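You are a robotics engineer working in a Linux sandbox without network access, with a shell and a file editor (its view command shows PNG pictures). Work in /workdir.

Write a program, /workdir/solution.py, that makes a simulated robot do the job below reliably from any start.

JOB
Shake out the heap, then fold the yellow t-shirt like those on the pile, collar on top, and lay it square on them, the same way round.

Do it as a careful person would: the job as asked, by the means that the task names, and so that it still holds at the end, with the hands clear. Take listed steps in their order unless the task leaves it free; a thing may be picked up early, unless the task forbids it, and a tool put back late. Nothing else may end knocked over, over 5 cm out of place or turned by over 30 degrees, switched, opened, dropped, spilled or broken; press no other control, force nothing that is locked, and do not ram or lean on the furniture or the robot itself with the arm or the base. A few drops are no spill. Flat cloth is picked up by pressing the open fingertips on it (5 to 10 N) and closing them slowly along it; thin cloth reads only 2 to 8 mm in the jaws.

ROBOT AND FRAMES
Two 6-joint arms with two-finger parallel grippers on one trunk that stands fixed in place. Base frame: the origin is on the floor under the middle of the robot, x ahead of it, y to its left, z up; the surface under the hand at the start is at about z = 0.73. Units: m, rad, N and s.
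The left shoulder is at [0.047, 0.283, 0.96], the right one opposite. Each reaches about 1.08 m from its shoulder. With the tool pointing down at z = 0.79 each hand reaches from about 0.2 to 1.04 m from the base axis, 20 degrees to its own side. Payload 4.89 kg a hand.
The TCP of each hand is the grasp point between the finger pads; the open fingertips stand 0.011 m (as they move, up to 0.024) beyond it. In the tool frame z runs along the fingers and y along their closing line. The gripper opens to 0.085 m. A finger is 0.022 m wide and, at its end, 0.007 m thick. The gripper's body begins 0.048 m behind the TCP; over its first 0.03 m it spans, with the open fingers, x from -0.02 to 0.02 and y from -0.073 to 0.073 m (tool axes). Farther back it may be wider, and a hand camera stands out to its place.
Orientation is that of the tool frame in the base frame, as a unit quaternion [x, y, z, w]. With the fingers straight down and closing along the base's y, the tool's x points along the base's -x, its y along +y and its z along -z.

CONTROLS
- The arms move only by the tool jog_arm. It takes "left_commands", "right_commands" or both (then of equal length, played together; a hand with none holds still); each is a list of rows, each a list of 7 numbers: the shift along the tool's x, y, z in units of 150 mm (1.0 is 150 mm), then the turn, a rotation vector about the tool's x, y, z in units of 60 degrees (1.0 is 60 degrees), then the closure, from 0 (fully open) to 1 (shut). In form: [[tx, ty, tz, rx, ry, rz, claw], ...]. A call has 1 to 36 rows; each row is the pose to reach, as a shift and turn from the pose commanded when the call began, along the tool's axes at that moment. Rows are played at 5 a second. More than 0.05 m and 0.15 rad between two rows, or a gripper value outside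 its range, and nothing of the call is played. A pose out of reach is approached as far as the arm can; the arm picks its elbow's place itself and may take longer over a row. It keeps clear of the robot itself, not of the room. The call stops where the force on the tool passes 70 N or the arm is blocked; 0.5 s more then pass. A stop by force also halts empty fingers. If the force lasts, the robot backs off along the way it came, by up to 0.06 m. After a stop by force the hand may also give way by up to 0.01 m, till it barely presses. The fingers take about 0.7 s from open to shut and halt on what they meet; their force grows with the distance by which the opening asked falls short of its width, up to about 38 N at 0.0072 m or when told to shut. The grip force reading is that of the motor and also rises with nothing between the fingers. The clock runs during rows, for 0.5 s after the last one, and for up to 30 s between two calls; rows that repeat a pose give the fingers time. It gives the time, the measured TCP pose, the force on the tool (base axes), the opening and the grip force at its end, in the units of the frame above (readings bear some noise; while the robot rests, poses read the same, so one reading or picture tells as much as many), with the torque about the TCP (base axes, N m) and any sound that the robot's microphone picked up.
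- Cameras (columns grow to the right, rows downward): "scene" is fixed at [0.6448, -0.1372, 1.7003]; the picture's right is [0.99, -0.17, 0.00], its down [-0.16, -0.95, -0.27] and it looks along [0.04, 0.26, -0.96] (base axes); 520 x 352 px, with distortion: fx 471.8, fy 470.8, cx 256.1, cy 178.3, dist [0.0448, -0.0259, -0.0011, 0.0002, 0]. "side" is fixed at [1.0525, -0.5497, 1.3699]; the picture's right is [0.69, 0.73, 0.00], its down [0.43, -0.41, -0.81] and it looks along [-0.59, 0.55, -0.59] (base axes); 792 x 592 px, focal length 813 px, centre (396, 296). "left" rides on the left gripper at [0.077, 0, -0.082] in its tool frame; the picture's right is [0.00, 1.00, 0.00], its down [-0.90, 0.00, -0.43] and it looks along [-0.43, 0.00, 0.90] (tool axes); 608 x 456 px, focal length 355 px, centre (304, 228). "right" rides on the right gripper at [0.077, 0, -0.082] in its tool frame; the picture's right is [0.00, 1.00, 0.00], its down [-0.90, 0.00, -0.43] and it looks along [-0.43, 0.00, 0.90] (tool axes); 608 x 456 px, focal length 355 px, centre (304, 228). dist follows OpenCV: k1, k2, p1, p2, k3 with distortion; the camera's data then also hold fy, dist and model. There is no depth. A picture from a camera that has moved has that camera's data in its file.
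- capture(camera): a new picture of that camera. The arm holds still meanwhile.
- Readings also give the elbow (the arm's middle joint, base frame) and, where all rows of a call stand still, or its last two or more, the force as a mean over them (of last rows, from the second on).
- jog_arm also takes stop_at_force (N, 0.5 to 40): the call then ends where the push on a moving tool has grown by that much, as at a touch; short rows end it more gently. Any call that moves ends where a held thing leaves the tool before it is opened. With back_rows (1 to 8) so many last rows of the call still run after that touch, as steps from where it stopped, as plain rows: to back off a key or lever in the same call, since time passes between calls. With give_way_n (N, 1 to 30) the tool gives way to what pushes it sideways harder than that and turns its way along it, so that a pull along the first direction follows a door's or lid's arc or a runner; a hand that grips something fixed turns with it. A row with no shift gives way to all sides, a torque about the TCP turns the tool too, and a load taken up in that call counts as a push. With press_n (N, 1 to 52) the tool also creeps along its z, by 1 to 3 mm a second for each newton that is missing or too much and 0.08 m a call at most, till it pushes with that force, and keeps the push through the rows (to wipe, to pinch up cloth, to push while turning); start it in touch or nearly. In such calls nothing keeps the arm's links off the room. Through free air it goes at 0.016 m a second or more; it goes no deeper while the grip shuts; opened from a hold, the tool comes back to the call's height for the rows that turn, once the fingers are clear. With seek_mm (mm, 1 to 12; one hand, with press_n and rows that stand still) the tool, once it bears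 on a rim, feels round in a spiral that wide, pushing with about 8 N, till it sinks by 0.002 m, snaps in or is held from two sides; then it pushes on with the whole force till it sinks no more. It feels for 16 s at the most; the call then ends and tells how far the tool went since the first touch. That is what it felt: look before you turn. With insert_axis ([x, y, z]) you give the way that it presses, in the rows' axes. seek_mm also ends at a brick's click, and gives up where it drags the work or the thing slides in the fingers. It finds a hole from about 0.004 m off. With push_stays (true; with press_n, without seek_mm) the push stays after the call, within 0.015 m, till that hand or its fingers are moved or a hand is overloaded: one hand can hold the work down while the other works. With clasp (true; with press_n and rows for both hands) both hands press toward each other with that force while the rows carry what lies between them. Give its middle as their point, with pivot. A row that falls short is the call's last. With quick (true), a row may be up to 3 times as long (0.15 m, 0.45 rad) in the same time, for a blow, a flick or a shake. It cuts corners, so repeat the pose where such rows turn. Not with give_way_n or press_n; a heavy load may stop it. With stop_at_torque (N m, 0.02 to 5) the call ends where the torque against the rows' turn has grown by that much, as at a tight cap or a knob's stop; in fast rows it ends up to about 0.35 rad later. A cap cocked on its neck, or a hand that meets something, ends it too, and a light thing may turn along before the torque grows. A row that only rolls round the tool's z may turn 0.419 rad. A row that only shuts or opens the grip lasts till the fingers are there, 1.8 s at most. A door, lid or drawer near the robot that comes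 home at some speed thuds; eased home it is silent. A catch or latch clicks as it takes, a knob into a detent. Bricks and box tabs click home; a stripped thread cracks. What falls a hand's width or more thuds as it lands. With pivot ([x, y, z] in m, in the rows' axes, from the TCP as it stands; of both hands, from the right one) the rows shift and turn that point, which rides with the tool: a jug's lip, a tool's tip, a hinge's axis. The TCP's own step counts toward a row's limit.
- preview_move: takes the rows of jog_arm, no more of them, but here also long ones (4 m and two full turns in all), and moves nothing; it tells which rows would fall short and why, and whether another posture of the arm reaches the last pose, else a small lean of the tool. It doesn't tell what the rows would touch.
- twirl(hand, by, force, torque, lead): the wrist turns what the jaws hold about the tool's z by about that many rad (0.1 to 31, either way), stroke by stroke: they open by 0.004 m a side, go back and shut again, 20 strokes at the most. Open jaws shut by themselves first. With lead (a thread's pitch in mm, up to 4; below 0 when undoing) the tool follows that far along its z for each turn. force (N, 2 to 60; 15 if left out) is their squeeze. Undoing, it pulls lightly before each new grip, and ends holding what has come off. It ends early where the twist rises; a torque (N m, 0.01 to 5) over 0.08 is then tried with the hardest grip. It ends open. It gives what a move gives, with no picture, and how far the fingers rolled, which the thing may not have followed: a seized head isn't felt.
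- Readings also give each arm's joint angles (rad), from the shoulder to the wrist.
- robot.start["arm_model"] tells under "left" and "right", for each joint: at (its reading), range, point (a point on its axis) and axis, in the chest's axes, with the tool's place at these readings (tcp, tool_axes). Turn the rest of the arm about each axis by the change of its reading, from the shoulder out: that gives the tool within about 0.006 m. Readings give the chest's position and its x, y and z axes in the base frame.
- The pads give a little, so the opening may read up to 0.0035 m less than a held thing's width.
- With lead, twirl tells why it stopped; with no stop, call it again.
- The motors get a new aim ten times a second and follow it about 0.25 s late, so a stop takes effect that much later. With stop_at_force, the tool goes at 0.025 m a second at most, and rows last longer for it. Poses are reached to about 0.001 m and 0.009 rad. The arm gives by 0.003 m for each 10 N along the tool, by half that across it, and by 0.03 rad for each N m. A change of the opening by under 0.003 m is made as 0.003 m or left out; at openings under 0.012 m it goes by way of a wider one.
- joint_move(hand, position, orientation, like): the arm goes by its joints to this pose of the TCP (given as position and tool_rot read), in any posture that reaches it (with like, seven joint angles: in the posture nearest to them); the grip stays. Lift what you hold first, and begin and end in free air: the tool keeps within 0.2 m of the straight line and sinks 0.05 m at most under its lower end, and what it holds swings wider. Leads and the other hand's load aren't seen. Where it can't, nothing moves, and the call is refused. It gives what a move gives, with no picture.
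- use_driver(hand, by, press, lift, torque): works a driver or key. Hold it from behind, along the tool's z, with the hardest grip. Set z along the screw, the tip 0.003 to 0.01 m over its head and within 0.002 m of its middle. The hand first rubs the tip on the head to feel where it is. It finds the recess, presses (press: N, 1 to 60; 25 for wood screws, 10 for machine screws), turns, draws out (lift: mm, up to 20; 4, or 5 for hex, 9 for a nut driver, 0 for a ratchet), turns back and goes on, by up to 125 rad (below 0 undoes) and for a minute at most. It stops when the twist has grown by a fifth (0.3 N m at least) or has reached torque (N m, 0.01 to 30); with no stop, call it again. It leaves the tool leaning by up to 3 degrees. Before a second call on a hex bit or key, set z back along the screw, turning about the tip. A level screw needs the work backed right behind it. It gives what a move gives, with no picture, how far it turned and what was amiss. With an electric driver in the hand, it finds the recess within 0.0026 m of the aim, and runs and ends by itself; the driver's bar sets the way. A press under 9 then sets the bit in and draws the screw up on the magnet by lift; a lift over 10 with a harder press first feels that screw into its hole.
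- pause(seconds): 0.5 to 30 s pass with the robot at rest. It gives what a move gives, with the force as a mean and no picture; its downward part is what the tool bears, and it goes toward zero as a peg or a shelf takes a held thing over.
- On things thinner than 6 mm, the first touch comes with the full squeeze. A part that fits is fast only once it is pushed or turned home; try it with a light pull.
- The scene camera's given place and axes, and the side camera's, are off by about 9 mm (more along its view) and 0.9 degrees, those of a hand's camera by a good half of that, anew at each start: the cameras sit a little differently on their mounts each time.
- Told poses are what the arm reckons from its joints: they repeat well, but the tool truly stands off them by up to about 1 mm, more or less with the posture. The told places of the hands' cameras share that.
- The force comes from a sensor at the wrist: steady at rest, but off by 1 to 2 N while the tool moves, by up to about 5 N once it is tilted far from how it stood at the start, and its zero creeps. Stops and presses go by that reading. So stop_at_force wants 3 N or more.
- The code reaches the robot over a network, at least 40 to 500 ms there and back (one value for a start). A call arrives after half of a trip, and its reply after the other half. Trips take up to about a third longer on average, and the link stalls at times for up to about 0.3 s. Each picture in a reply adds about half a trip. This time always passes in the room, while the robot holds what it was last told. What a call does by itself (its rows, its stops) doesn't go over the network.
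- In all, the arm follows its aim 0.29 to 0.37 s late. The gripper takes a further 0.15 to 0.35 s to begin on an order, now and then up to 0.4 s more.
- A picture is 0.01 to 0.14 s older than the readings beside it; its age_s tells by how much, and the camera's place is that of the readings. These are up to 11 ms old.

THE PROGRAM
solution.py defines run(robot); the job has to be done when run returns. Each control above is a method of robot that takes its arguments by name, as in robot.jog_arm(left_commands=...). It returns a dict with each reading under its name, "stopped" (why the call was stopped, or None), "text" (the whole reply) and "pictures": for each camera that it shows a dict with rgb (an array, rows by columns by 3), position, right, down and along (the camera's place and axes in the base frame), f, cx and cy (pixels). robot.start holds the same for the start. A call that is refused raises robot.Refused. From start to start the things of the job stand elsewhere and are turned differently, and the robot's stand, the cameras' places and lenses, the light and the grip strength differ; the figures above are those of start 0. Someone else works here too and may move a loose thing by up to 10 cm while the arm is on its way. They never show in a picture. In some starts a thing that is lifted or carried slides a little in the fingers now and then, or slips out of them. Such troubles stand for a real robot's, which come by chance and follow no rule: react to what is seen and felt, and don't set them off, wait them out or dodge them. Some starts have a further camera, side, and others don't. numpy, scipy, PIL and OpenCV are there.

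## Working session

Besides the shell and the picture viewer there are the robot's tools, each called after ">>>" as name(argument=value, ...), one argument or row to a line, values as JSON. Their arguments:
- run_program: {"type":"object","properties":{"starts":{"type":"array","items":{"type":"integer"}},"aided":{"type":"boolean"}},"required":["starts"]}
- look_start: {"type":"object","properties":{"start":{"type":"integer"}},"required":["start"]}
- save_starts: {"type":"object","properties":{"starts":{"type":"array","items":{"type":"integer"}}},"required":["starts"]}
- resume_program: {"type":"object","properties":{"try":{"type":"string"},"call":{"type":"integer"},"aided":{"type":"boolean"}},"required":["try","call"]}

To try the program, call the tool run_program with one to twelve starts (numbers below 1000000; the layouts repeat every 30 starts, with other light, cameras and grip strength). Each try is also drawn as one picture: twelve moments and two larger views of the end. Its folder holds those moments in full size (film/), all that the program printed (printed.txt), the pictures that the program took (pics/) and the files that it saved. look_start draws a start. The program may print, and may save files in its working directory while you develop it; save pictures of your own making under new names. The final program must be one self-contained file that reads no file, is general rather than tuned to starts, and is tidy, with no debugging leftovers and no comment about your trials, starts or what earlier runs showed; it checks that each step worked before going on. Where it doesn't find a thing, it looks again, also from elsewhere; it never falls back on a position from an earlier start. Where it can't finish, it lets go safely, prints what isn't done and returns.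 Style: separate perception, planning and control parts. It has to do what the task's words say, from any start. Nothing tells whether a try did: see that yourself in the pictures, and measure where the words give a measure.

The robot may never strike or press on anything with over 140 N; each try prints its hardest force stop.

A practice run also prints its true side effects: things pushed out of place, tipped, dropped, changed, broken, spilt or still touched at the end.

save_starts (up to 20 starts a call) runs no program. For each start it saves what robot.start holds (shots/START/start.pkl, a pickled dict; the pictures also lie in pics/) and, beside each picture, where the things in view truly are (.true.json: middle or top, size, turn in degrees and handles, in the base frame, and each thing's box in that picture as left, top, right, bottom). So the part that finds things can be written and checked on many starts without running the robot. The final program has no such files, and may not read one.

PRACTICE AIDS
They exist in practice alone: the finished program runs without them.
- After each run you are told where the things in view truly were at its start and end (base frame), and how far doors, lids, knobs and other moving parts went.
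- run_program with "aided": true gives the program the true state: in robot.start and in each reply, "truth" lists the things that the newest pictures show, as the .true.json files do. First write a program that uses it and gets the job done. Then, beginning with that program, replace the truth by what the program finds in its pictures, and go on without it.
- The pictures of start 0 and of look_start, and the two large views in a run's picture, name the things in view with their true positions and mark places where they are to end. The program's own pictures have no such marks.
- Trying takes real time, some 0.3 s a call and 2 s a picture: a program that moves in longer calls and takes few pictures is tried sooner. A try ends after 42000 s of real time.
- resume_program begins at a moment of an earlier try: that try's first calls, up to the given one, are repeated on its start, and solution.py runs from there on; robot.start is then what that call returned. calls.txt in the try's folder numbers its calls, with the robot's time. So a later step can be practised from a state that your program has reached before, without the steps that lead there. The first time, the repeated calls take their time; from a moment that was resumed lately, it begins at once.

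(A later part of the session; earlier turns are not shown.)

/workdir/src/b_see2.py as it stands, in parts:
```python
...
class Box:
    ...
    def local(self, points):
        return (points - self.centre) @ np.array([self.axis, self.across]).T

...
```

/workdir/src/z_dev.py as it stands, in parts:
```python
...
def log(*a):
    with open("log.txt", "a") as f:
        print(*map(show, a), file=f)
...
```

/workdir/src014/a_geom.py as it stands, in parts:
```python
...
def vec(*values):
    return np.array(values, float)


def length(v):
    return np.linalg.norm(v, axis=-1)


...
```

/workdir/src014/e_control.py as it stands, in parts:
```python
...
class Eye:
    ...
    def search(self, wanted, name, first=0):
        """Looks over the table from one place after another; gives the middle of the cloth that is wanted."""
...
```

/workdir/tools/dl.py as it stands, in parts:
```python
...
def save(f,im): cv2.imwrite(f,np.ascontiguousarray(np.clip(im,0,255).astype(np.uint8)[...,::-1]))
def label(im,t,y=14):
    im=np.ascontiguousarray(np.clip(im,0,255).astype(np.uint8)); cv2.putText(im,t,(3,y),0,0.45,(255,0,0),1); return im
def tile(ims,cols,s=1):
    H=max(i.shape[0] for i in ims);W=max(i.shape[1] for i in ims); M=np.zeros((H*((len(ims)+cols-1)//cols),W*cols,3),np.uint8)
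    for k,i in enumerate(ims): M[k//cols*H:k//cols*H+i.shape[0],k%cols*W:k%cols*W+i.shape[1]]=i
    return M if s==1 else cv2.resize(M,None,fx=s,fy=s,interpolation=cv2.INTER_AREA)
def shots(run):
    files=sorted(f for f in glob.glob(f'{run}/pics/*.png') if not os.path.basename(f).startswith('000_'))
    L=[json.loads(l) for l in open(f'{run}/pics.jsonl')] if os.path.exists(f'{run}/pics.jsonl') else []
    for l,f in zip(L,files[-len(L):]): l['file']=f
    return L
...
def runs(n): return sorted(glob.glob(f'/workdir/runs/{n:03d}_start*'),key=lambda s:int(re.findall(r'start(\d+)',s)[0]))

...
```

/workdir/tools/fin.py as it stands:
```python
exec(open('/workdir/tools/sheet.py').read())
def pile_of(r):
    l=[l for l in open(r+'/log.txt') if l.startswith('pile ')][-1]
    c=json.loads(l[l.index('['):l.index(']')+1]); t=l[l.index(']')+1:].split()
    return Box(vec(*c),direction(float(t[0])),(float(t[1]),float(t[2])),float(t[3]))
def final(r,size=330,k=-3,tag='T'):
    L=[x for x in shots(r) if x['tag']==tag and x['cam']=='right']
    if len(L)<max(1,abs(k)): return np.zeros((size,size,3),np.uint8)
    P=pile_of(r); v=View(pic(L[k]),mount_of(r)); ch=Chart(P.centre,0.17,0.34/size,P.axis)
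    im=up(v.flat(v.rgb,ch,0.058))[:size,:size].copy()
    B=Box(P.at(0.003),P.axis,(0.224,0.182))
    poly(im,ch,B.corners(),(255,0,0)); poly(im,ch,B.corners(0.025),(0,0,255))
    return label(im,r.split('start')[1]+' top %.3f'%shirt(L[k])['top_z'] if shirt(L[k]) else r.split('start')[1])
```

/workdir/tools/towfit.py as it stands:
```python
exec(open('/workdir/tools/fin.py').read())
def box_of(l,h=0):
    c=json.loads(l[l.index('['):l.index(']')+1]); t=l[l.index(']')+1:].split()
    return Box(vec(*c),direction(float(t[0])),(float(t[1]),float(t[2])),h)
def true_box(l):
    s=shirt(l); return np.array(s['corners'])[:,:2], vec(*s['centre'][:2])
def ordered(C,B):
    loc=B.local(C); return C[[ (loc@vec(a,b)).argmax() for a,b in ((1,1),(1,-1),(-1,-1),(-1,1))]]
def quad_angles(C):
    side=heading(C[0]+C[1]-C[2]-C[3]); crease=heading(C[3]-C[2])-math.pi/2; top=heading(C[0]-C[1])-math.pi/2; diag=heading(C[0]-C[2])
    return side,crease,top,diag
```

View /workdir/tmp/a.png

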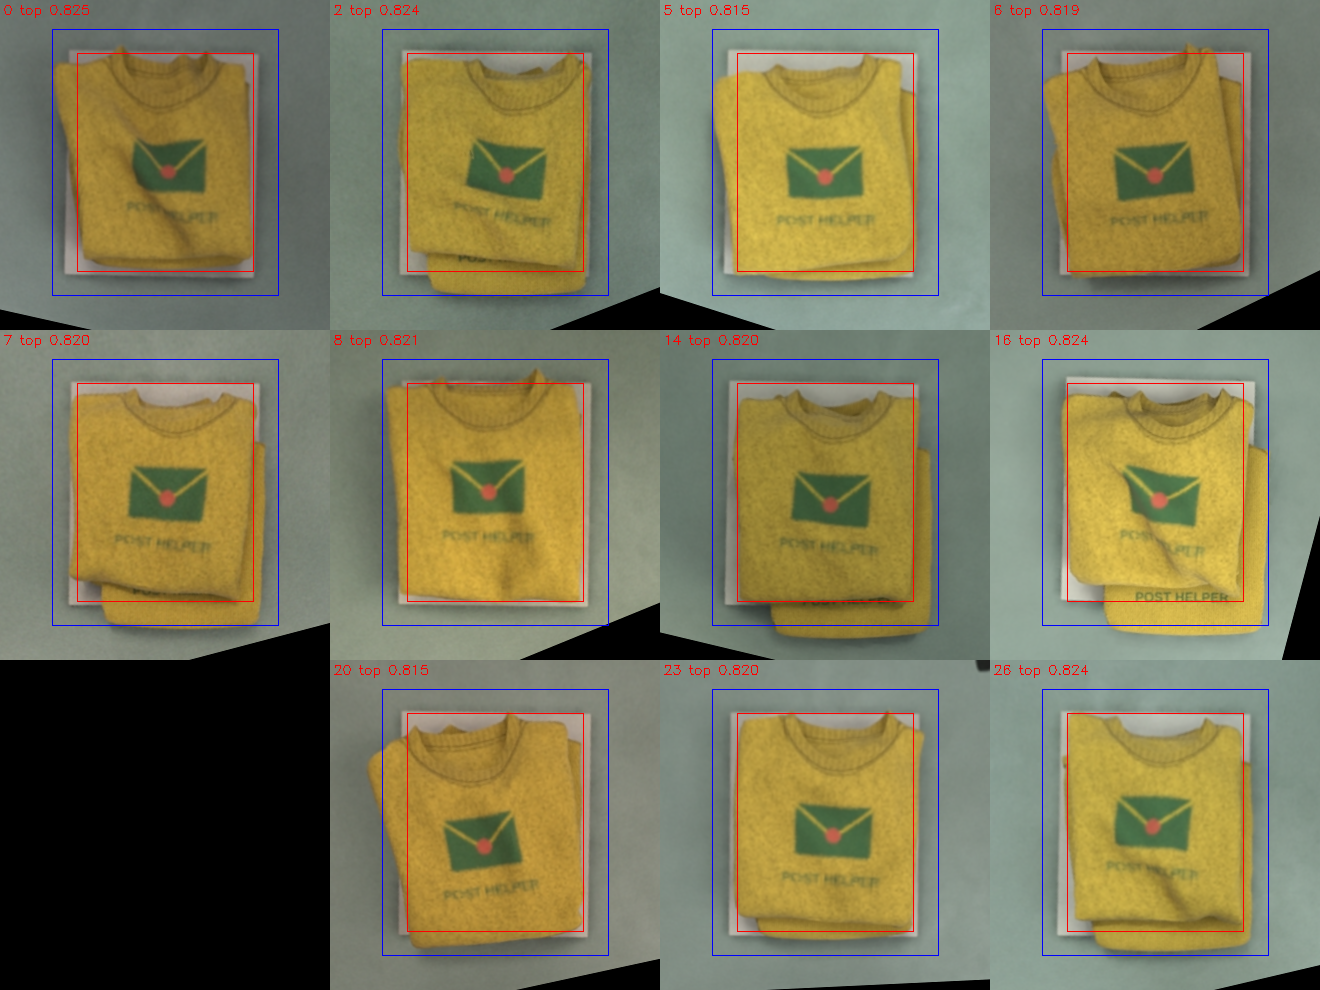

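View /workdir/tmp/b.png

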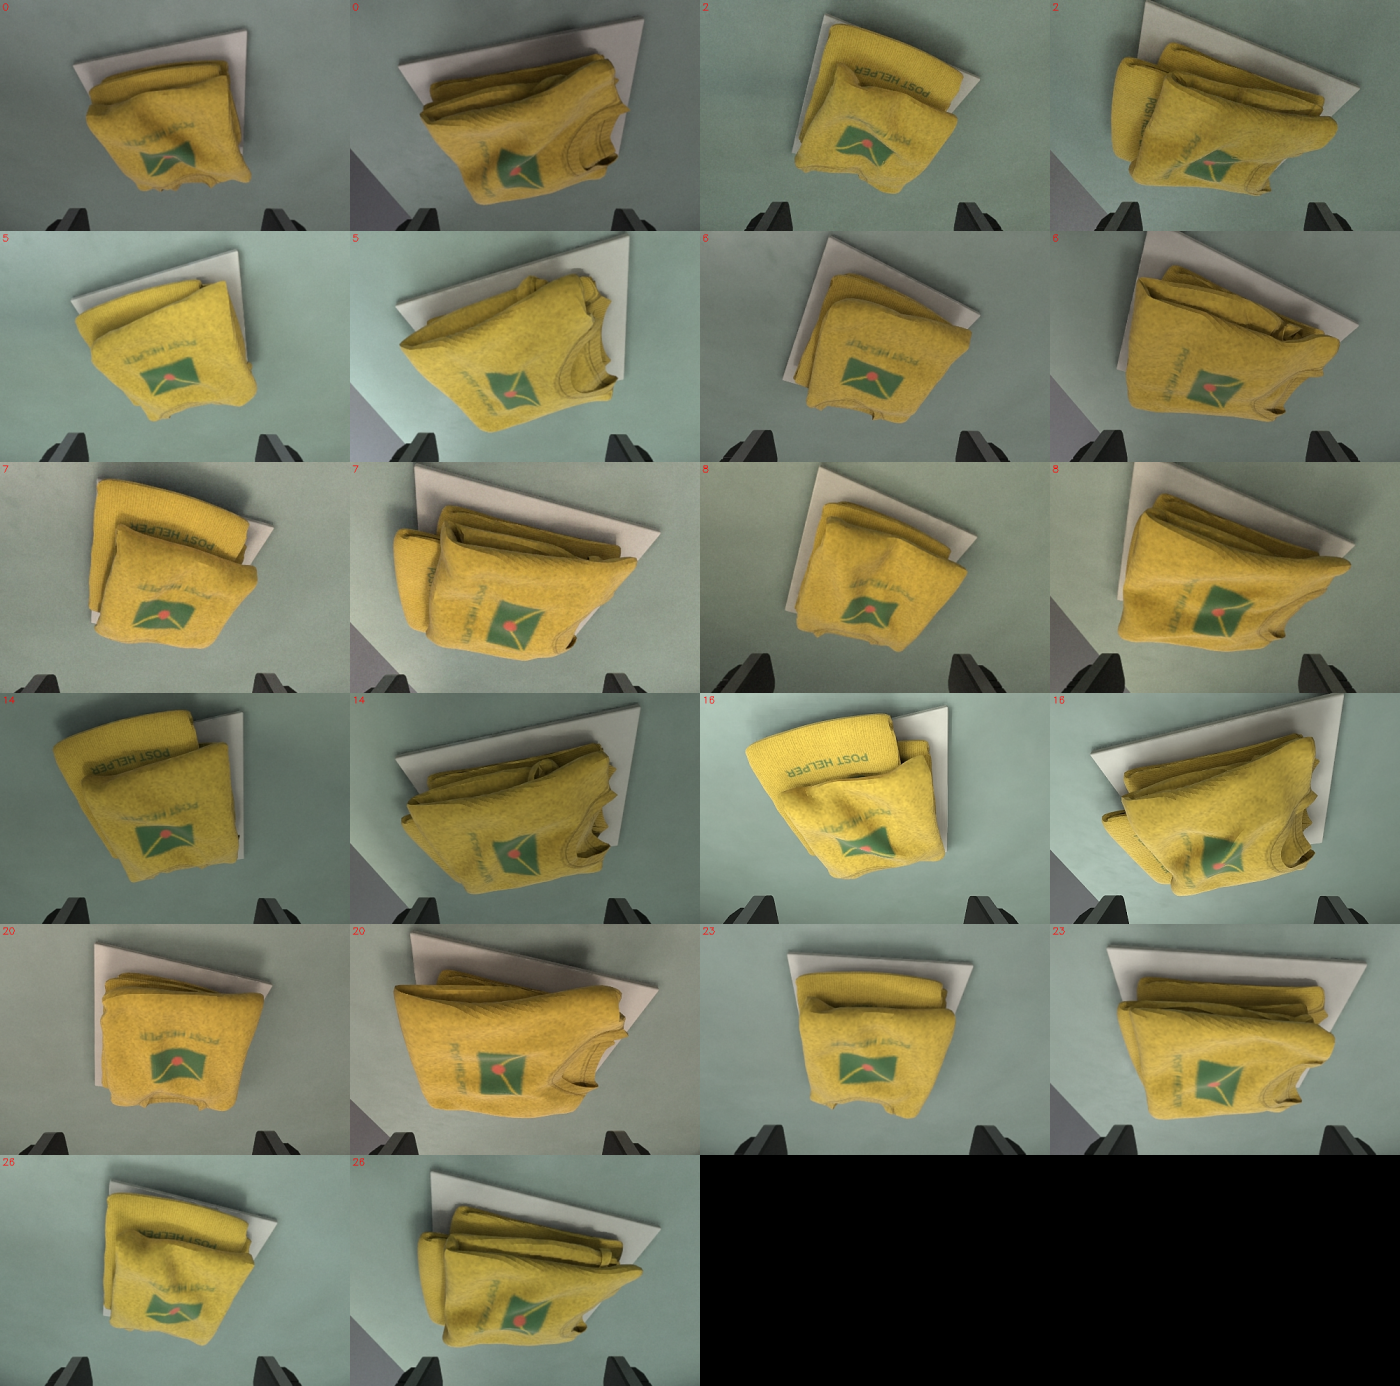

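```bash
cd /workdir && cat > tmp/p.py <<'E'
exec(open('/workdir/tools/towfit.py').read())
N=int(sys.argv[1])
for r in runs(N):
    L=shots(r); 
    if not [x for x in L if x['tag']=='T']: continue
    P=pile_of(r)
    def top(l):
        t=[t for t in l['truth'] or [] if t['name'].startswith('folded') and t['centre'][2]>0.76]
        return vec(*t[0]['centre'][:2]) if t else None
    t0=[top(l) for l in L if l['tag']=='P' and top(l) is not None][0]
    out=[]
    for l in L:
        if l['tag'] in 'TLE':
            t=top(l); out.append('%s%s'%(l['tag'],'-' if t is None else '%.0f'%(1000*length(t-t0))))
    print(r.split('start')[1].rjust(2),' '.join(out))
    for l in open(r+'/log.txt'):
        if re.match(r'#\d+ t=\S+ T ',l) and ' r[' in l:
            m=re.search(r' r(\[.*?\]) f(\[.*?\]) o(\S+)(.*)',l); p=np.array(json.loads(m[1])); 
            if p[2]<0.2: print('      ',l.split()[1],P.local(p[:2]).round(3),p[2:],m[2],m[3],m[4][:80])
E
python3 tmp/p.py 15
```

```text
 0 T- T0 T0 T0 T0 L0 E0 E0
       t=233.1 [0.16 0.61] [ 0.077 -1.064 -0.603  0.003] [1.0, -0.0, 1.0] 0.0601 
       t=237.7 [0.162 0.609] [ 0.004 -1.064 -0.602  0.002] [0.0, -2.0, 8.0] 0.0044 
       t=244.2 [0.13  0.066] [ 0.08  -1.949 -0.6    0.305] [0.0, 2.0, 0.0] 0.0039 
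       t=246.6 [0.06  0.032] [ 0.087 -2.127 -0.601  0.15 ] [0.0, 2.0, 0.0] 0.0039 
       t=249.4 [0.005 0.005] [ 0.087 -2.275 -0.752  0.04 ] [1.0, 2.0, 0.0] 0.0039 
       t=252.0 [-0.037 -0.04 ] [ 0.081 -2.169 -0.749  0.044] [1.0, 2.0, 0.0] 0.0039 
       t=255.9 [-0.11  -0.097] [ 0.151 -2.182 -0.752  0.016] [0.0, 1.0, 1.0] 0.0348 
 2 T- T0 T0 T3 T30 L31 E31 E31
       t=155.5 [-0.218  0.45 ] [ 0.077 -1.007 -0.456 -0.   ] [0.0, -1.0, -0.0] 0.0601 
       t=159.3 [-0.216  0.45 ] [ 0.005 -1.007 -0.452  0.002] [0.0, 0.0, 7.0] 0.0043 
       t=168.1 [0.159 0.072] [ 0.065 -1.928 -0.6    0.753] [2.0, -2.0, -0.0] 0.0043 
       t=169.0 [0.146 0.053] [ 0.069 -2.006 -0.602  0.731] [2.0, -2.0, -1.0] 0.0043 
       t=171.3 [ 0.069 -0.002] [ 0.072 -2.41  -0.752  0.392] [2.0, -1.0, -0.0] 0.0043 
       t=172.9 [ 0.016 -0.01 ] [ 0.071 -2.756 -0.749  0.158] [2.0, -1.0, -0.0] 0.0043 
       t=175.2 [-0.068 -0.023] [ 7.200e-02 -3.087e+00 -7.500e-01  2.000e-03] [2.0, -1.0, -0.0] 0.0043 
       t=178.1 [-0.116 -0.091] [ 0.15  -2.88  -0.752 -0.   ] [2.0, -1.0, -0.0] 0.0353 
 5 T- T0 T0 T0 T16 L16 E16 E-
       t=153.7 [0.113 0.502] [ 0.078  0.569  0.144 -0.   ] [0.0, -0.0, 0.0] 0.0526 
       t=158.2 [0.115 0.503] [0.009 0.571 0.151 0.004] [-1.0, 4.0, 16.0] 0.0065 
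       t=164.8 [0.168 0.063] [ 0.061 -0.018  0.448  0.476] [2.0, 1.0, 0.0] 0.0058 
       t=168.1 [0.057 0.047] [ 0.072 -0.709  0.298  0.596] [2.0, 1.0, 0.0] 0.0058 
       t=170.0 [0.001 0.016] [ 0.072 -0.715  0.3    0.598] [2.0, 1.0, 0.0] 0.0058 
       t=172.0 [-0.041 -0.02 ] [ 0.072 -0.686  0.151  0.602] [2.0, 2.0, 0.0] 0.0058 
       t=175.3 [-0.102 -0.074] [ 0.154 -0.564  0.149  0.599] [2.0, 0.0, 0.0] 0.0356 
 6 T- T0 T0 T0 T2 L2 E2 E2
       t=151.4 [-0.13   0.605] [0.078 0.37  0.153 0.004] [0.0, 0.0, 0.0] 0.0525 
       t=155.1 [-0.13   0.607] [0.009 0.37  0.159 0.009] [-3.0, 4.0, 15.0] 0.0077 
       t=163.1 [0.302 0.196] [ 0.03  -0.326  0.601  0.546] [0.0, 2.0, -0.0] 0.0067 
       t=166.1 [0.149 0.062] [ 0.073 -1.011  0.151  0.6  ] [0.0, 1.0, -0.0] 0.0067 
       t=168.6 [0.068 0.045] [ 0.088 -1.423  0.003  0.6  ] [0.0, 1.0, -0.0] 0.0064 
       t=170.4 [0.014 0.018] [ 0.088 -1.476 -0.     0.598] [0.0, 1.0, -1.0] 0.0064 
       t=172.2 [-0.027 -0.027] [ 0.082 -1.322 -0.005  0.598] [1.0, 2.0, -0.0] 0.0064 
       t=175.4 [-0.097 -0.08 ] [ 1.550e-01 -1.294e+00  1.000e-03  6.010e-01] [-0.0, 1.0, -1.0] 0.0355 
 7 T- T0 T0 T13 T36 L36 L36 E36 E36
       t=158.3 [-0.138  0.393] [ 0.077 -0.898 -0.595 -0.   ] [-2.0, 1.0, -2.0] 0.0600 
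       t=163.0 [-0.138  0.392] [ 0.004 -0.896 -0.597 -0.001] [-2.0, -1.0, 4.0] 0.0048 
       t=169.7 [0.155 0.079] [ 0.078 -1.695 -0.603  0.189] [-1.0, 0.0, 0.0] 0.0044 
       t=172.3 [0.078 0.006] [ 0.088 -2.167 -0.601 -0.003] [-0.0, 0.0, 0.0] 0.0044 
       t=174.6 [ 0.009 -0.022] [ 8.80e-02 -2.56e+00 -5.97e-01  1.00e-03] [1.0, -0.0, 2.0] 0.0044 
       t=176.8 [-0.051 -0.025] [ 8.100e-02 -2.899e+00 -4.530e-01  2.000e-03] [2.0, -0.0, 2.0] 0.0044 
       t=180.0 [-0.109 -0.083] [ 1.580e-01 -2.789e+00 -4.550e-01  1.000e-03] [1.0, -0.0, 2.0] 0.0355 
       t=190.1 [-0.073  0.085] [ 0.124 -1.062  0.755  0.002] [3.0, -2.0, 2.0] 0.0597 
       t=193.3 [-0.073  0.085] [ 0.049 -1.063  0.752 -0.002] [4.0, -1.0, 2.0] 0.0032 
       t=196.4 [-0.107  0.105] [ 1.51e-01 -1.01e+00  7.51e-01  1.00e-03] [3.0, -2.0, 2.0] 0.0352 
 8 T- T0 T0 T1 T2 L3 E3 E3
       t=158.5 [-0.083  0.484] [ 0.077 -1.05  -0.45  -0.004] [-2.0, 2.0, -1.0] 0.0592 
       t=163.6 [-0.082  0.483] [ 0.005 -1.051 -0.446  0.002] [-3.0, 2.0, 8.0] 0.0037 
       t=171.6 [0.242 0.141] [ 0.037 -1.844 -0.597  0.533] [-2.0, 1.0, 0.0] 0.0033 
       t=173.7 [0.149 0.041] [ 0.068 -2.311 -0.598  0.088] [-1.0, 1.0, -1.0] 0.0033 
       t=176.3 [0.05  0.013] [ 7.300e-02 -2.757e+00 -7.510e-01  2.000e-03] [-0.0, 0.0, 0.0] 0.0033 
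       t=178.3 [-0.    -0.001] [ 0.073 -2.916 -0.598  0.004] [0.0, -1.0, 0.0] 0.0033 
       t=180.5 [-0.059 -0.039] [ 7.20e-02 -2.93e+00 -5.98e-01  2.00e-03] [0.0, 1.0, 1.0] 0.0033 
       t=183.7 [-0.117 -0.091] [ 0.155 -2.883 -0.599  0.004] [-0.0, 0.0, -0.0] 0.0352 
14 T- T0 T0 T2 T49 L49 E49 E49
       t=155.6 [0.292 0.381] [ 0.076 -1.295 -0.45  -0.004] [0.0, 0.0, 0.0] 0.0593 
       t=159.9 [0.292 0.381] [ 0.005 -1.294 -0.451 -0.002] [-2.0, -0.0, 8.0] 0.0039 
       t=163.8 [0.141 0.062] [ 0.062 -1.907 -0.596 -0.005] [0.0, 0.0, -0.0] 0.0039 
       t=165.6 [0.067 0.026] [ 6.300e-02 -2.103e+00 -6.030e-01  1.000e-03] [1.0, 0.0, 0.0] 0.0039 
       t=168.0 [-0.013  0.005] [ 0.063 -2.416 -0.6   -0.   ] [1.0, 0.0, -0.0] 0.0039 
       t=169.7 [-0.059 -0.03 ] [ 6.300e-02 -2.378e+00 -5.970e-01 -1.000e-03] [1.0, 1.0, 0.0] 0.0039 
       t=173.3 [-0.123 -0.091] [ 1.510e-01 -2.266e+00 -7.470e-01  2.000e-03] [0.0, -0.0, 0.0] 0.0351 
16 T- T0 T0 T0 T50 L50 E50 E50
       t=156.0 [0.133 0.591] [ 0.076 -1.104 -0.152  0.003] [1.0, 0.0, -0.0] 0.0600 
       t=160.6 [0.133 0.591] [ 0.004 -1.102 -0.149  0.002] [1.0, 1.0, 7.0] 0.0072 
       t=167.1 [0.15  0.074] [ 0.064 -1.827 -0.151  0.537] [-0.0, -1.0, -2.0] 0.0064 
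       t=168.9 [0.057 0.028] [ 0.072 -2.091 -0.153  0.408] [0.0, -0.0, -2.0] 0.0064 
       t=170.2 [0.012 0.002] [ 0.072 -2.158 -0.149  0.365] [0.0, -0.0, -1.0] 0.0064 
       t=171.9 [-0.051 -0.045] [ 0.066 -2.191 -0.153  0.362] [0.0, -0.0, -2.0] 0.0064 
       t=174.7 [-0.105 -0.071] [ 0.158 -2.18  -0.146  0.382] [-0.0, -1.0, -2.0] 0.0352 
20 T0 T0 T0 T1 T1 L1 E1 E1
       t=175.2 [-0.094  0.419] [0.078 0.681 0.145 0.002] [-0.0, 0.0, -0.0] 0.0515 
       t=180.3 [-0.092  0.421] [0.01  0.684 0.155 0.004] [-2.0, 4.0, 15.0] 0.0064 
       t=188.3 [0.151 0.053] [ 0.066 -0.301  0.298  0.598] [1.0, 0.0, -2.0] 0.0053 
       t=191.6 [0.077 0.015] [ 0.072 -0.786 -0.002  0.597] [1.0, 0.0, -2.0] 0.0053 
       t=194.1 [ 0.011 -0.016] [ 0.073 -0.952 -0.001  0.595] [1.0, 0.0, -2.0] 0.0048 
       t=196.5 [-0.034 -0.05 ] [ 0.072 -0.955 -0.003  0.597] [1.0, 1.0, -2.0] 0.0048 
       t=200.4 [-0.103 -0.091] [ 0.155 -1.016  0.002  0.598] [0.0, -0.0, -2.0] 0.0347 
23 T0 T0 T0 T5 T13 L13 E13 E13
       t=153.1 [-0.001  0.384] [ 0.076 -0.859 -0.454 -0.002] [-1.0, -2.0, -0.0] 0.0600 
       t=157.5 [-0.001  0.384] [ 0.005 -0.861 -0.449 -0.002] [-3.0, -2.0, 7.0] 0.0060 
       t=163.5 [0.147 0.047] [ 0.059 -1.652 -0.6    0.156] [0.0, 0.0, 1.0] 0.0048 
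       t=165.6 [0.082 0.008] [ 0.062 -2.063 -0.754 -0.003] [2.0, 0.0, 2.0] 0.0048 
       t=167.8 [ 0.003 -0.006] [ 6.200e-02 -2.495e+00 -7.510e-01  1.000e-03] [4.0, -0.0, 3.0] 0.0048 
       t=169.7 [-0.057 -0.018] [ 0.062 -2.744 -0.749  0.003] [4.0, 0.0, 3.0] 0.0044 
       t=172.9 [-0.113 -0.091] [ 1.500e-01 -2.544e+00 -7.500e-01  2.000e-03] [2.0, -0.0, 3.0] 0.0356 
26 T- T0 T0 T12 T27 L27 E27 E27
       t=142.8 [-0.096  0.569] [ 0.076 -1.19  -0.147 -0.   ] [0.0, 0.0, 0.0] 0.0605 
       t=147.5 [-0.095  0.569] [ 0.006 -1.193 -0.143 -0.   ] [-2.0, -0.0, 11.0] 0.0048 
       t=155.5 [0.266 0.15 ] [ 0.032 -1.794 -0.222  0.718] [0.0, -1.0, -0.0] 0.0043 
       t=157.7 [0.144 0.052] [ 0.064 -2.319 -0.296  0.322] [0.0, -1.0, -1.0] 0.0043 
       t=160.2 [0.044 0.032] [ 0.072 -2.802 -0.299  0.   ] [1.0, -1.0, -1.0] 0.0043 
       t=161.8 [-0.003  0.01 ] [ 7.200e-02 -2.874e+00 -2.980e-01  2.000e-03] [1.0, -1.0, -0.0] 0.0043 
       t=163.5 [-0.058 -0.033] [ 7.100e-02 -2.819e+00 -2.950e-01  1.000e-03] [0.0, -0.0, -0.0] 0.0043 
       t=166.7 [-0.103 -0.08 ] [ 1.600e-01 -2.743e+00 -2.990e-01  1.000e-03] [-0.0, -0.0, -2.0] 0.0355 
```

```bash
cd /workdir; ls runs | sed 's/_start.*//' | sort | uniq -c; ls runs/013_start0 runs/015_start0
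```

```text
      1 002
      1 004
      1 005
      4 006
     12 007
     12 008
     12 009
     12 010
      1 011
      1 012
     12 013
     12 014
     12 015
runs/013_start0:
calls.txt
film
film.png
log.txt
pics
pics.jsonl
printed.txt
solution.py

runs/015_start0:
calls.txt
film
film.png
log.txt
pics
pics.jsonl
printed.txt
solution.py
```

```bash
cd /workdir && python3 tmp/p.py 14 | cut -c1-110 | head -48; diff src014/d_plan.py src/d_plan.py | grep -A12 -B3 -n "heights" | head -70
```

```text
 0 T- T0 T0 T0 L0
       t=185.4 [0.129 0.591] [ 0.077 -1.    -0.148 -0.001] [1.0, -0.0, 0.0] 0.0603 
       t=190.3 [0.129 0.591] [ 0.006 -1.    -0.149  0.001] [-0.0, -2.0, 7.0] 0.0060 
       t=196.8 [0.188 0.089] [ 0.07  -1.705 -0.751  0.458] [0.0, 2.0, -1.0] 0.0057 
       t=199.5 [0.076 0.034] [ 0.103 -2.126 -0.748  0.191] [0.0, 2.0, -0.0] 0.0057 
       t=202.1 [-0.016 -0.007] [ 0.102 -2.312 -0.754  0.027] [0.0, 2.0, -0.0] 0.0052 
       t=206.3 [-0.114 -0.093] [ 1.520e-01 -2.239e+00 -7.520e-01 -2.000e-03] [0.0, 1.0, -0.0] 0.0351 
 2 T- T0 T0 T0 L0
       t=152.3 [-0.218  0.436] [ 0.077 -1.028 -0.155 -0.002] [-0.0, -0.0, -1.0] 0.0592 
       t=156.8 [-0.218  0.435] [ 0.005 -1.029 -0.149 -0.006] [-4.0, -3.0, 10.0] 0.0047 
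       t=162.7 [0.109 0.139] [ 0.083 -1.461 -0.749  0.573] [0.0, -2.0, -1.0] 0.0043 
       t=164.6 [0.076 0.03 ] [ 0.102 -1.868 -0.751  0.456] [1.0, -2.0, -0.0] 0.0043 
       t=166.2 [ 0.018 -0.04 ] [ 0.101 -2.204 -0.75   0.242] [1.0, -1.0, -1.0] 0.0043 
       t=169.7 [-0.099 -0.123] [ 1.510e-01 -2.612e+00 -7.490e-01  2.000e-03] [1.0, -1.0, -0.0] 0.0353 
 5 T- T0 T0 T0 L1 E1 E1
       t=151.9 [0.123 0.475] [ 0.077 -0.95  -0.152 -0.002] [0.0, -0.0, 0.0] 0.0598 
       t=159.3 [0.123 0.475] [ 0.005 -0.954 -0.147  0.001] [-1.0, -2.0, 10.0] 0.0065 
       t=164.9 [0.175 0.1  ] [ 0.079 -1.359 -0.749  0.488] [1.0, 2.0, -1.0] 0.0043 
       t=167.2 [0.079 0.025] [ 0.102 -1.806 -0.747  0.375] [2.0, 2.0, -0.0] 0.0043 
       t=169.5 [-0.015 -0.016] [ 0.1   -2.091 -0.75   0.201] [2.0, 1.0, 0.0] 0.0043 
       t=173.2 [-0.117 -0.1  ] [ 0.151 -2.082 -0.748  0.198] [2.0, 1.0, 0.0] 0.0353 
 6 T- T0 T0 T0 L0 E0 E0
       t=148.7 [-0.121  0.581] [ 0.076 -1.149 -0.155 -0.   ] [1.0, 0.0, -0.0] 0.0602 
       t=155.9 [-0.121  0.582] [ 0.005 -1.15  -0.147  0.005] [-1.0, 1.0, 9.0] 0.0067 
       t=164.6 [0.209 0.115] [ 0.067 -2.105 -0.749  0.281] [0.0, 2.0, -1.0] 0.0051 
       t=165.8 [0.176 0.083] [ 0.092 -2.256 -0.753  0.155] [0.0, 1.0, -1.0] 0.0048 
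       t=167.8 [0.082 0.02 ] [ 0.121 -2.64  -0.749  0.006] [0.0, 1.0, -0.0] 0.0048 
       t=169.7 [-0.003 -0.007] [ 0.116 -2.916 -0.752  0.003] [-0.0, 1.0, -1.0] 0.0048 
       t=173.3 [-0.118 -0.093] [ 1.520e-01 -2.931e+00 -7.520e-01  1.000e-03] [-0.0, 2.0, -1.0] 0.0349 
 7 T- T0 T0 T0 L0 L1 L1 L1
       t=157.3 [-0.134  0.395] [ 0.077 -0.81  -0.151 -0.004] [-0.0, 0.0, -0.0] 0.0600 
       t=162.4 [-0.134  0.395] [ 0.005 -0.81  -0.144  0.001] [-1.0, -2.0, 6.0] 0.0065 
       t=168.7 [0.138 0.127] [ 0.091 -1.494 -0.742  0.202] [-2.0, 1.0, -1.0] 0.0056 
       t=171.6 [0.091 0.026] [ 0.103 -1.901 -0.75  -0.   ] [-1.0, 1.0, 0.0] 0.0053 
       t=173.6 [ 0.024 -0.033] [ 0.102 -2.221 -0.75   0.004] [0.0, 1.0, 2.0] 0.0053 
       t=177.4 [-0.09  -0.116] [ 1.530e-01 -2.533e+00 -7.490e-01  1.000e-03] [-0.0, 0.0, 2.0] 0.0352 
       t=185.6 [-0.098  0.026] [ 0.121 -0.707 -0.     0.   ] [0.0, -0.0, -1.0] 0.0604 
       t=186.9 [-0.098  0.026] [ 0.065 -0.705 -0.002 -0.001] [0.0, 0.0, -0.0] 0.0604 
       t=192.1 [-0.098  0.027] [ 0.044 -0.707  0.004 -0.   ] [-1.0, -0.0, 7.0] 0.0000 
       t=194.6 [-0.098  0.026] [ 0.148 -0.707  0.004  0.001] [-0.0, -0.0, -1.0] 0.0597 
       t=199.5 [-0.098  0.027] [ 0.12  -0.726  0.004 -0.   ] [0.0, 0.0, 0.0] 0.0600 
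       t=200.8 [-0.098  0.027] [ 0.064 -0.724  0.004 -0.   ] [-0.0, 1.0, -0.0] 0.0600 
       t=205.7 [-0.098  0.027] [ 0.045 -0.728  0.004  0.001] [-1.0, -0.0, 6.0] 0.0000 
       t=209.5 [-0.097  0.028] [ 0.149 -0.726  0.006 -0.004] [1.0, -0.0, -1.0] 0.0612 
       t=214.5 [-0.097  0.028] [ 0.12  -0.718 -0.001  0.002] [0.0, -0.0, 0.0] 0.0600 
       t=215.8 [-0.096  0.028] [ 0.064 -0.715 -0.001  0.002] [0.0, 0.0, -0.0] 0.0600 
       t=219.9 [-0.097  0.028] [ 0.046 -0.719  0.002  0.001] [-2.0, 0.0, 5.0] 0.0000 
       t=223.5 [-0.097  0.028] [ 0.15  -0.718 -0.001  0.002] [1.0, 0.0, -1.0] 0.0612 
89----
90->         bounds = np.array([(0.005, 1.6)] + [(-0.8, 0.8)] * legs).T
91-199c197
92:<         heights = np.minimum(heights, pile.height + 0.017 + 0.6 * distance_to_go(track))
93----
94:>         heights = np.minimum(heights, pile.height + 0.015 + 0.4 * distance_to_go(track))
95-201,203c199,202
96-<         rolls = np.interp(length(out), (0.7, 0.9), (0, 0.8)) * np.sin(trails - np.arctan2(out[:, 1], out[:, 0]))
97-<         return np.array([pose(xy, height, trail - math.pi, -TOW_LEAN, roll, 0.035, True)
98:<                          for xy, height, trail, roll in zip(places, heights, trails, rolls)])
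99----
100->         tilts, bearings = np.interp(length(out), (0.7, 0.9), (0, 0.8)), trails - np.arctan2(out[:, 1], out[:, 0])
101->         pitches, rolls = tilts * np.maximum(-np.cos(bearings), 0) - TOW_LEAN, tilts * np.sin(bearings)
102->         return np.array([pose(xy, height, trail - math.pi, pitch, roll, 0.035, True)
103:>                          for xy, height, trail, pitch, roll in zip(places, heights, trails, pitches, rolls)])
104-205a205
105->         """Off the pile, sharp steering (which skews the shirt if it comes late), a long track, poor reach."""
106-210,211c210,212
107-<         errors = [(centres - self.pile.centre).ravel() / 0.005, turns / 0.05,
108-<                   0.8 * steering[1:], 1.5 * np.diff(steering[1:]), steering[:1] / 0.4]
109----
110->         late = np.exp(-distance_to_go(track)[1:] / 0.1)
111->         errors = [(centres - self.pile.at(0.003)).ravel() / 0.005, turns / 0.05,
112->                   (0.8 + 2 * late) * steering[1:], 1.5 * np.diff(steering[1:]), steering[:1] / 0.4]
113-221,223c222,226
114-<         way = self.way()
115-<         way[:, PITCH:GAP] *= np.minimum(1, (distance_to_go(way)[0] - distance_to_go(way)) / 0.08)[:, None]
```

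```bash
cd /workdir && cat > tmp/q.py <<'E'
exec(open('/workdir/tools/towfit.py').read())
ims=[]
for s in (7,14,16,26,2,0):
    r='/workdir/runs/015_start%d'%s
    L=[x for x in shots(r) if x['tag']=='T'][1:5]
    ims+=[label(pic(l)['rgb'][:400,40:570],"%d"%s) for l in L]
save('/workdir/tmp/c.png',tile(ims,4,0.66))
E
python3 tmp/q.py; ls runs/015_start14/film
```

```text
00_0s.png
01_13s.png
02_30s.png
03_44s.png
04_57s.png
05_74s.png
06_98s.png
07_114s.png
08_130s.png
09_150s.png
10_170s.png
11_184s.png
```

View /workdir/tmp/c.png

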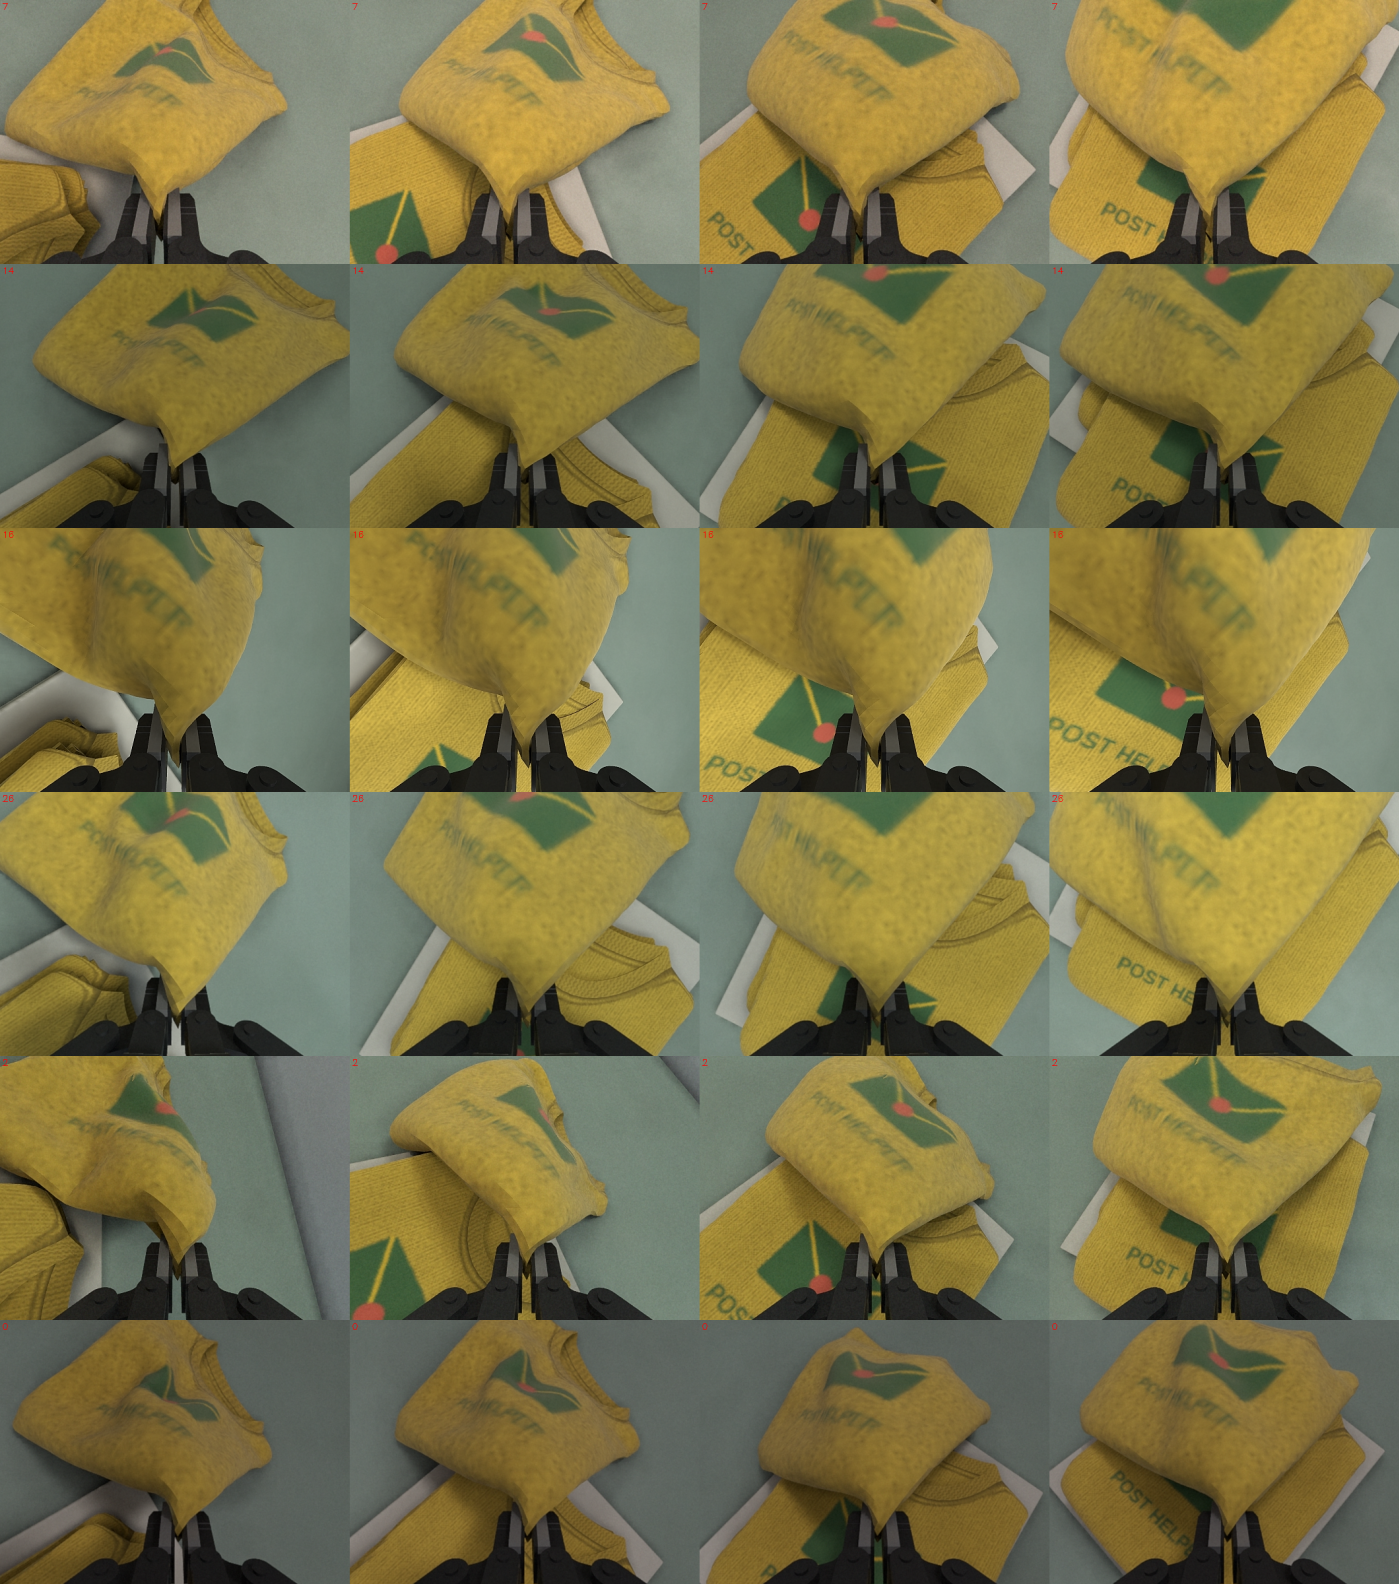

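```bash
cd /workdir && for r in runs/013_start*; do echo "$r $(grep -h '^variant' $r/log.txt | cut -c1-200)"; done; for n in 009 010 011 012; do r=$(ls -d runs/${n}_* | head -1); echo "== $r"; grep -n "^def \|^VAR" $r/solution.py | tail -12 | cut -c1-120; done; grep -h '^variant\|^var' runs/010*/log.txt | cut -c1-200
```

```text
runs/013_start0 variant {'inset': 0.01, 'alpha': 0.15, 'wipe': 0, 'skew': 0.0, 'xinset': 0.024, 'xgap': 0.035, 'xarch': 0.6, 'xwipe': 0, 'tinset': 0.026, 'tgap': 0.05, 'lateral': 0, 'tpress': 0.003, 'tend': 0.6, 'lif
runs/013_start1 variant {'inset': 0.014, 'alpha': 0.7, 'wipe': 0, 'skew': 0.4, 'xinset': 0.02, 'xgap': 0.028, 'xarch': 0.75, 'xwipe': 0.008, 'tinset': 0.026, 'tgap': 0.05, 'lateral': 0, 'tpress': 0.003, 'tend': 0.1, 
runs/013_start11 variant {'inset': 0.014, 'alpha': 0.7, 'wipe': 0, 'skew': 0.0, 'xinset': 0.024, 'xgap': 0.035, 'xarch': 0.6, 'xwipe': 0, 'tinset': 0.026, 'tgap': 0.05, 'lateral': 0, 'tpress': 0.003, 'tend': 0.6, 'lif
runs/013_start14 variant {'inset': 0.01, 'alpha': 0.15, 'wipe': 1, 'skew': 0.0, 'xinset': 0.024, 'xgap': 0.035, 'xarch': 0.6, 'xwipe': 0, 'tinset': 0.026, 'tgap': 0.05, 'lateral': 0, 'tpress': 0.003, 'tend': 0.6, 'lif
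runs/013_start16 variant {'inset': 0.014, 'alpha': 0.7, 'wipe': 0, 'skew': 0.4, 'xinset': 0.024, 'xgap': 0.035, 'xarch': 0.6, 'xwipe': 0, 'tinset': 0.018, 'tgap': 0.06, 'lateral': 1, 'tpress': 0.002, 'tend': 0.5, 'lif
runs/013_start18 variant {'inset': 0.018, 'alpha': 0.15, 'wipe': 1, 'skew': 0.4, 'xinset': 0.02, 'xgap': 0.028, 'xarch': 0.75, 'xwipe': 0.008, 'tinset': 0.026, 'tgap': 0.05, 'lateral': 0, 'tpress': 0.003, 'tend': 0.6,
runs/013_start19 variant {'inset': 0.018, 'alpha': 0.15, 'wipe': 1, 'skew': 0.0, 'xinset': 0.024, 'xgap': 0.035, 'xarch': 0.6, 'xwipe': 0.008, 'tinset': 0.026, 'tgap': 0.05, 'lateral': 0, 'tpress': 0.003, 'tend': 0.1,
runs/013_start2 variant {'inset': 0.01, 'alpha': 0.15, 'wipe': 1, 'skew': 0.0, 'xinset': 0.024, 'xgap': 0.035, 'xarch': 0.6, 'xwipe': 0.008, 'tinset': 0.026, 'tgap': 0.05, 'lateral': 0, 'tpress': 0.003, 'tend': 0.1, 
runs/013_start23 variant {'inset': 0.01, 'alpha': 0.15, 'wipe': 0, 'skew': 0.0, 'xinset': 0.024, 'xgap': 0.035, 'xarch': 0.6, 'xwipe': 0.008, 'tinset': 0.018, 'tgap': 0.06, 'lateral': 1, 'tpress': 0.002, 'tend': 0.5, 
runs/013_start4 variant {'inset': 0.018, 'alpha': 0.15, 'wipe': 1, 'skew': 0.4, 'xinset': 0.024, 'xgap': 0.035, 'xarch': 0.6, 'xwipe': 0, 'tinset': 0.018, 'tgap': 0.06, 'lateral': 1, 'tpress': 0.002, 'tend': 0.5, 'li
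runs/013_start6 variant {'inset': 0.01, 'alpha': 0.15, 'wipe': 0, 'skew': 0.4, 'xinset': 0.024, 'xgap': 0.035, 'xarch': 0.6, 'xwipe': 0, 'tinset': 0.026, 'tgap': 0.05, 'lateral': 0, 'tpress': 0.003, 'tend': 0.1, 'lif
runs/013_start9 variant {'inset': 0.01, 'alpha': 0.15, 'wipe': 1, 'skew': 0.4, 'xinset': 0.02, 'xgap': 0.028, 'xarch': 0.75, 'xwipe': 0.008, 'tinset': 0.018, 'tgap': 0.06, 'lateral': 1, 'tpress': 0.002, 'tend': 0.5, 
== runs/009_start0
244:def yellow_blobs(view, chart, height):
259:def skeleton(side, poses):
296:def arm_gap(left, right):
309:def leeway(ways):
316:def parked(side, y=0.0):
322:def plan_travel(now, goals):
347:def posture_options(side, way):
360:def shortfall_price(margin):
364:def cheapest_chain(prices, steps):
377:def plan_postures(ways, now):
466:def camera_over(xy, height, yaw, pitch=-0.05, ahead=0.2, aside=0.0):
474:def run(robot):
== runs/010_start13
637:def pinch(xy, closing, gap, height=0.0, pitch=0.0, roll=0.0, hover=HOVER):
644:def release(last, back=0.03):
652:def taut(middle, angle, half, height, pitch, roll=0.0, gap=0.03):
659:def carried(first, second, stages):
665:def shake_ways(ends, line, var):
683:def spread_ways(hem, foot, angle, drop=0.39):
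699:def fold_way(edge, toward, depth, inset, gap, press, land, tilt, arch, pitch=0.0, points=6):
711:def side_fold_ways(shirt, blob, sign, half_width, var):
728:def cross_fold_ways(strip, blob, size, var):
743:def stack_way(packet, face_up, pile, var):
932:VARS = {
947:def run(robot):
== runs/011_start27
2:def run(robot):
== runs/012_start13
2:def run(robot):
variant {'cuff': 0.045, 'inset': 0.01, 'gap': 0.03, 'tilt': 0.7, 'arch': 0.65, 'alpha': 0.15, 'cross': 1, 'xarch': 0.8, 'xinset': 0.008, 'xgap': 0.045, 'carry': 'end', 'high': 0.3, 'tinset': 0.012, 't
variant {'cuff': 'old', 'inset': 0.022, 'gap': 0.03, 'tilt': 0.7, 'arch': 0.9, 'alpha': 0.4, 'cross': -1, 'xarch': 0.7, 'xinset': 0.008, 'xgap': 0.045, 'carry': 'end', 'tinset': 0.012, 'tgap': 0.055, 
variant {'cuff': 0.04, 'inset': 0.008, 'gap': 0.04, 'tilt': 0.7, 'arch': 0.9, 'alpha': 0.4, 'cross': -1, 'xarch': 0.7, 'xinset': 0.024, 'xgap': 0.035, 'carry': 'end', 'tinset': 0.012, 'tgap': 0.055, '
variant {'cuff': 0.045, 'inset': 0.015, 'gap': 0.03, 'tilt': 0.2, 'arch': 1.0, 'alpha': 0.7, 'cross': -1, 'xarch': 0.5, 'xinset': 0.008, 'xgap': 0.045, 'carry': 'corner', 'tinset': 0.012, 'tgap': 0.05
variant {'cuff': 'old', 'inset': 0.01, 'gap': 0.03, 'tilt': 0.7, 'arch': 0.65, 'alpha': 0.15, 'cross': 0, 'xarch': 0.7, 'xinset': 0.024, 'xgap': 0.035, 'carry': 'end', 'tinset': 0.012, 'tgap': 0.055, 
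variant {'cuff': 0.04, 'inset': 0.022, 'gap': 0.03, 'tilt': 0.7, 'arch': 0.9, 'alpha': 0.4, 'cross': 0, 'xarch': 0.5, 'xinset': 0.008, 'xgap': 0.045, 'carry': 'end', 'tinset': 0.012, 'tgap': 0.055, 't
variant {'cuff': 0.045, 'inset': 0.008, 'gap': 0.04, 'tilt': 0.7, 'arch': 0.9, 'alpha': 0.4, 'cross': 1, 'xarch': 0.6, 'xinset': 0.024, 'xgap': 0.035, 'carry': 'side', 'high': 0.3, 'tinset': 0.012, 't
variant {'cuff': 0.04, 'inset': 0.01, 'gap': 0.03, 'tilt': 0.7, 'arch': 0.65, 'alpha': 0.15, 'cross': 1, 'xarch': 0.6, 'xinset': 0.024, 'xgap': 0.035, 'carry': 'end', 'tinset': 0.012, 'tgap': 0.055, '
variant {'cuff': 'old', 'inset': 0.015, 'gap': 0.03, 'tilt': 0.2, 'arch': 1.0, 'alpha': 0.7, 'cross': 1, 'xarch': 0.6, 'xinset': 0.008, 'xgap': 0.045, 'carry': 'corner', 'high': 0.2, 'tinset': 0.012, 
variant {'cuff': 0.04, 'inset': 0.022, 'gap': 0.03, 'tilt': 0.7, 'arch': 0.9, 'alpha': 0.4, 'cross': 1, 'xarch': 0.6, 'xinset': 0.024, 'xgap': 0.035, 'carry': 'end', 'tinset': 0.012, 'tgap': 0.055, 't
variant {'cuff': 'old', 'inset': 0.008, 'gap': 0.04, 'tilt': 0.7, 'arch': 0.9, 'alpha': 0.4, 'cross': 1, 'xarch': 0.6, 'xinset': 0.008, 'xgap': 0.045, 'carry': 'corner', 'tinset': 0.012, 'tgap': 0.055
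variant {'cuff': 0.04, 'inset': 0.015, 'gap': 0.03, 'tilt': 0.2, 'arch': 1.0, 'alpha': 0.7, 'cross': 1, 'xarch': 0.4, 'xinset': 0.024, 'xgap': 0.035, 'carry': 'side', 'tinset': 0.012, 'tgap': 0.055, '
```

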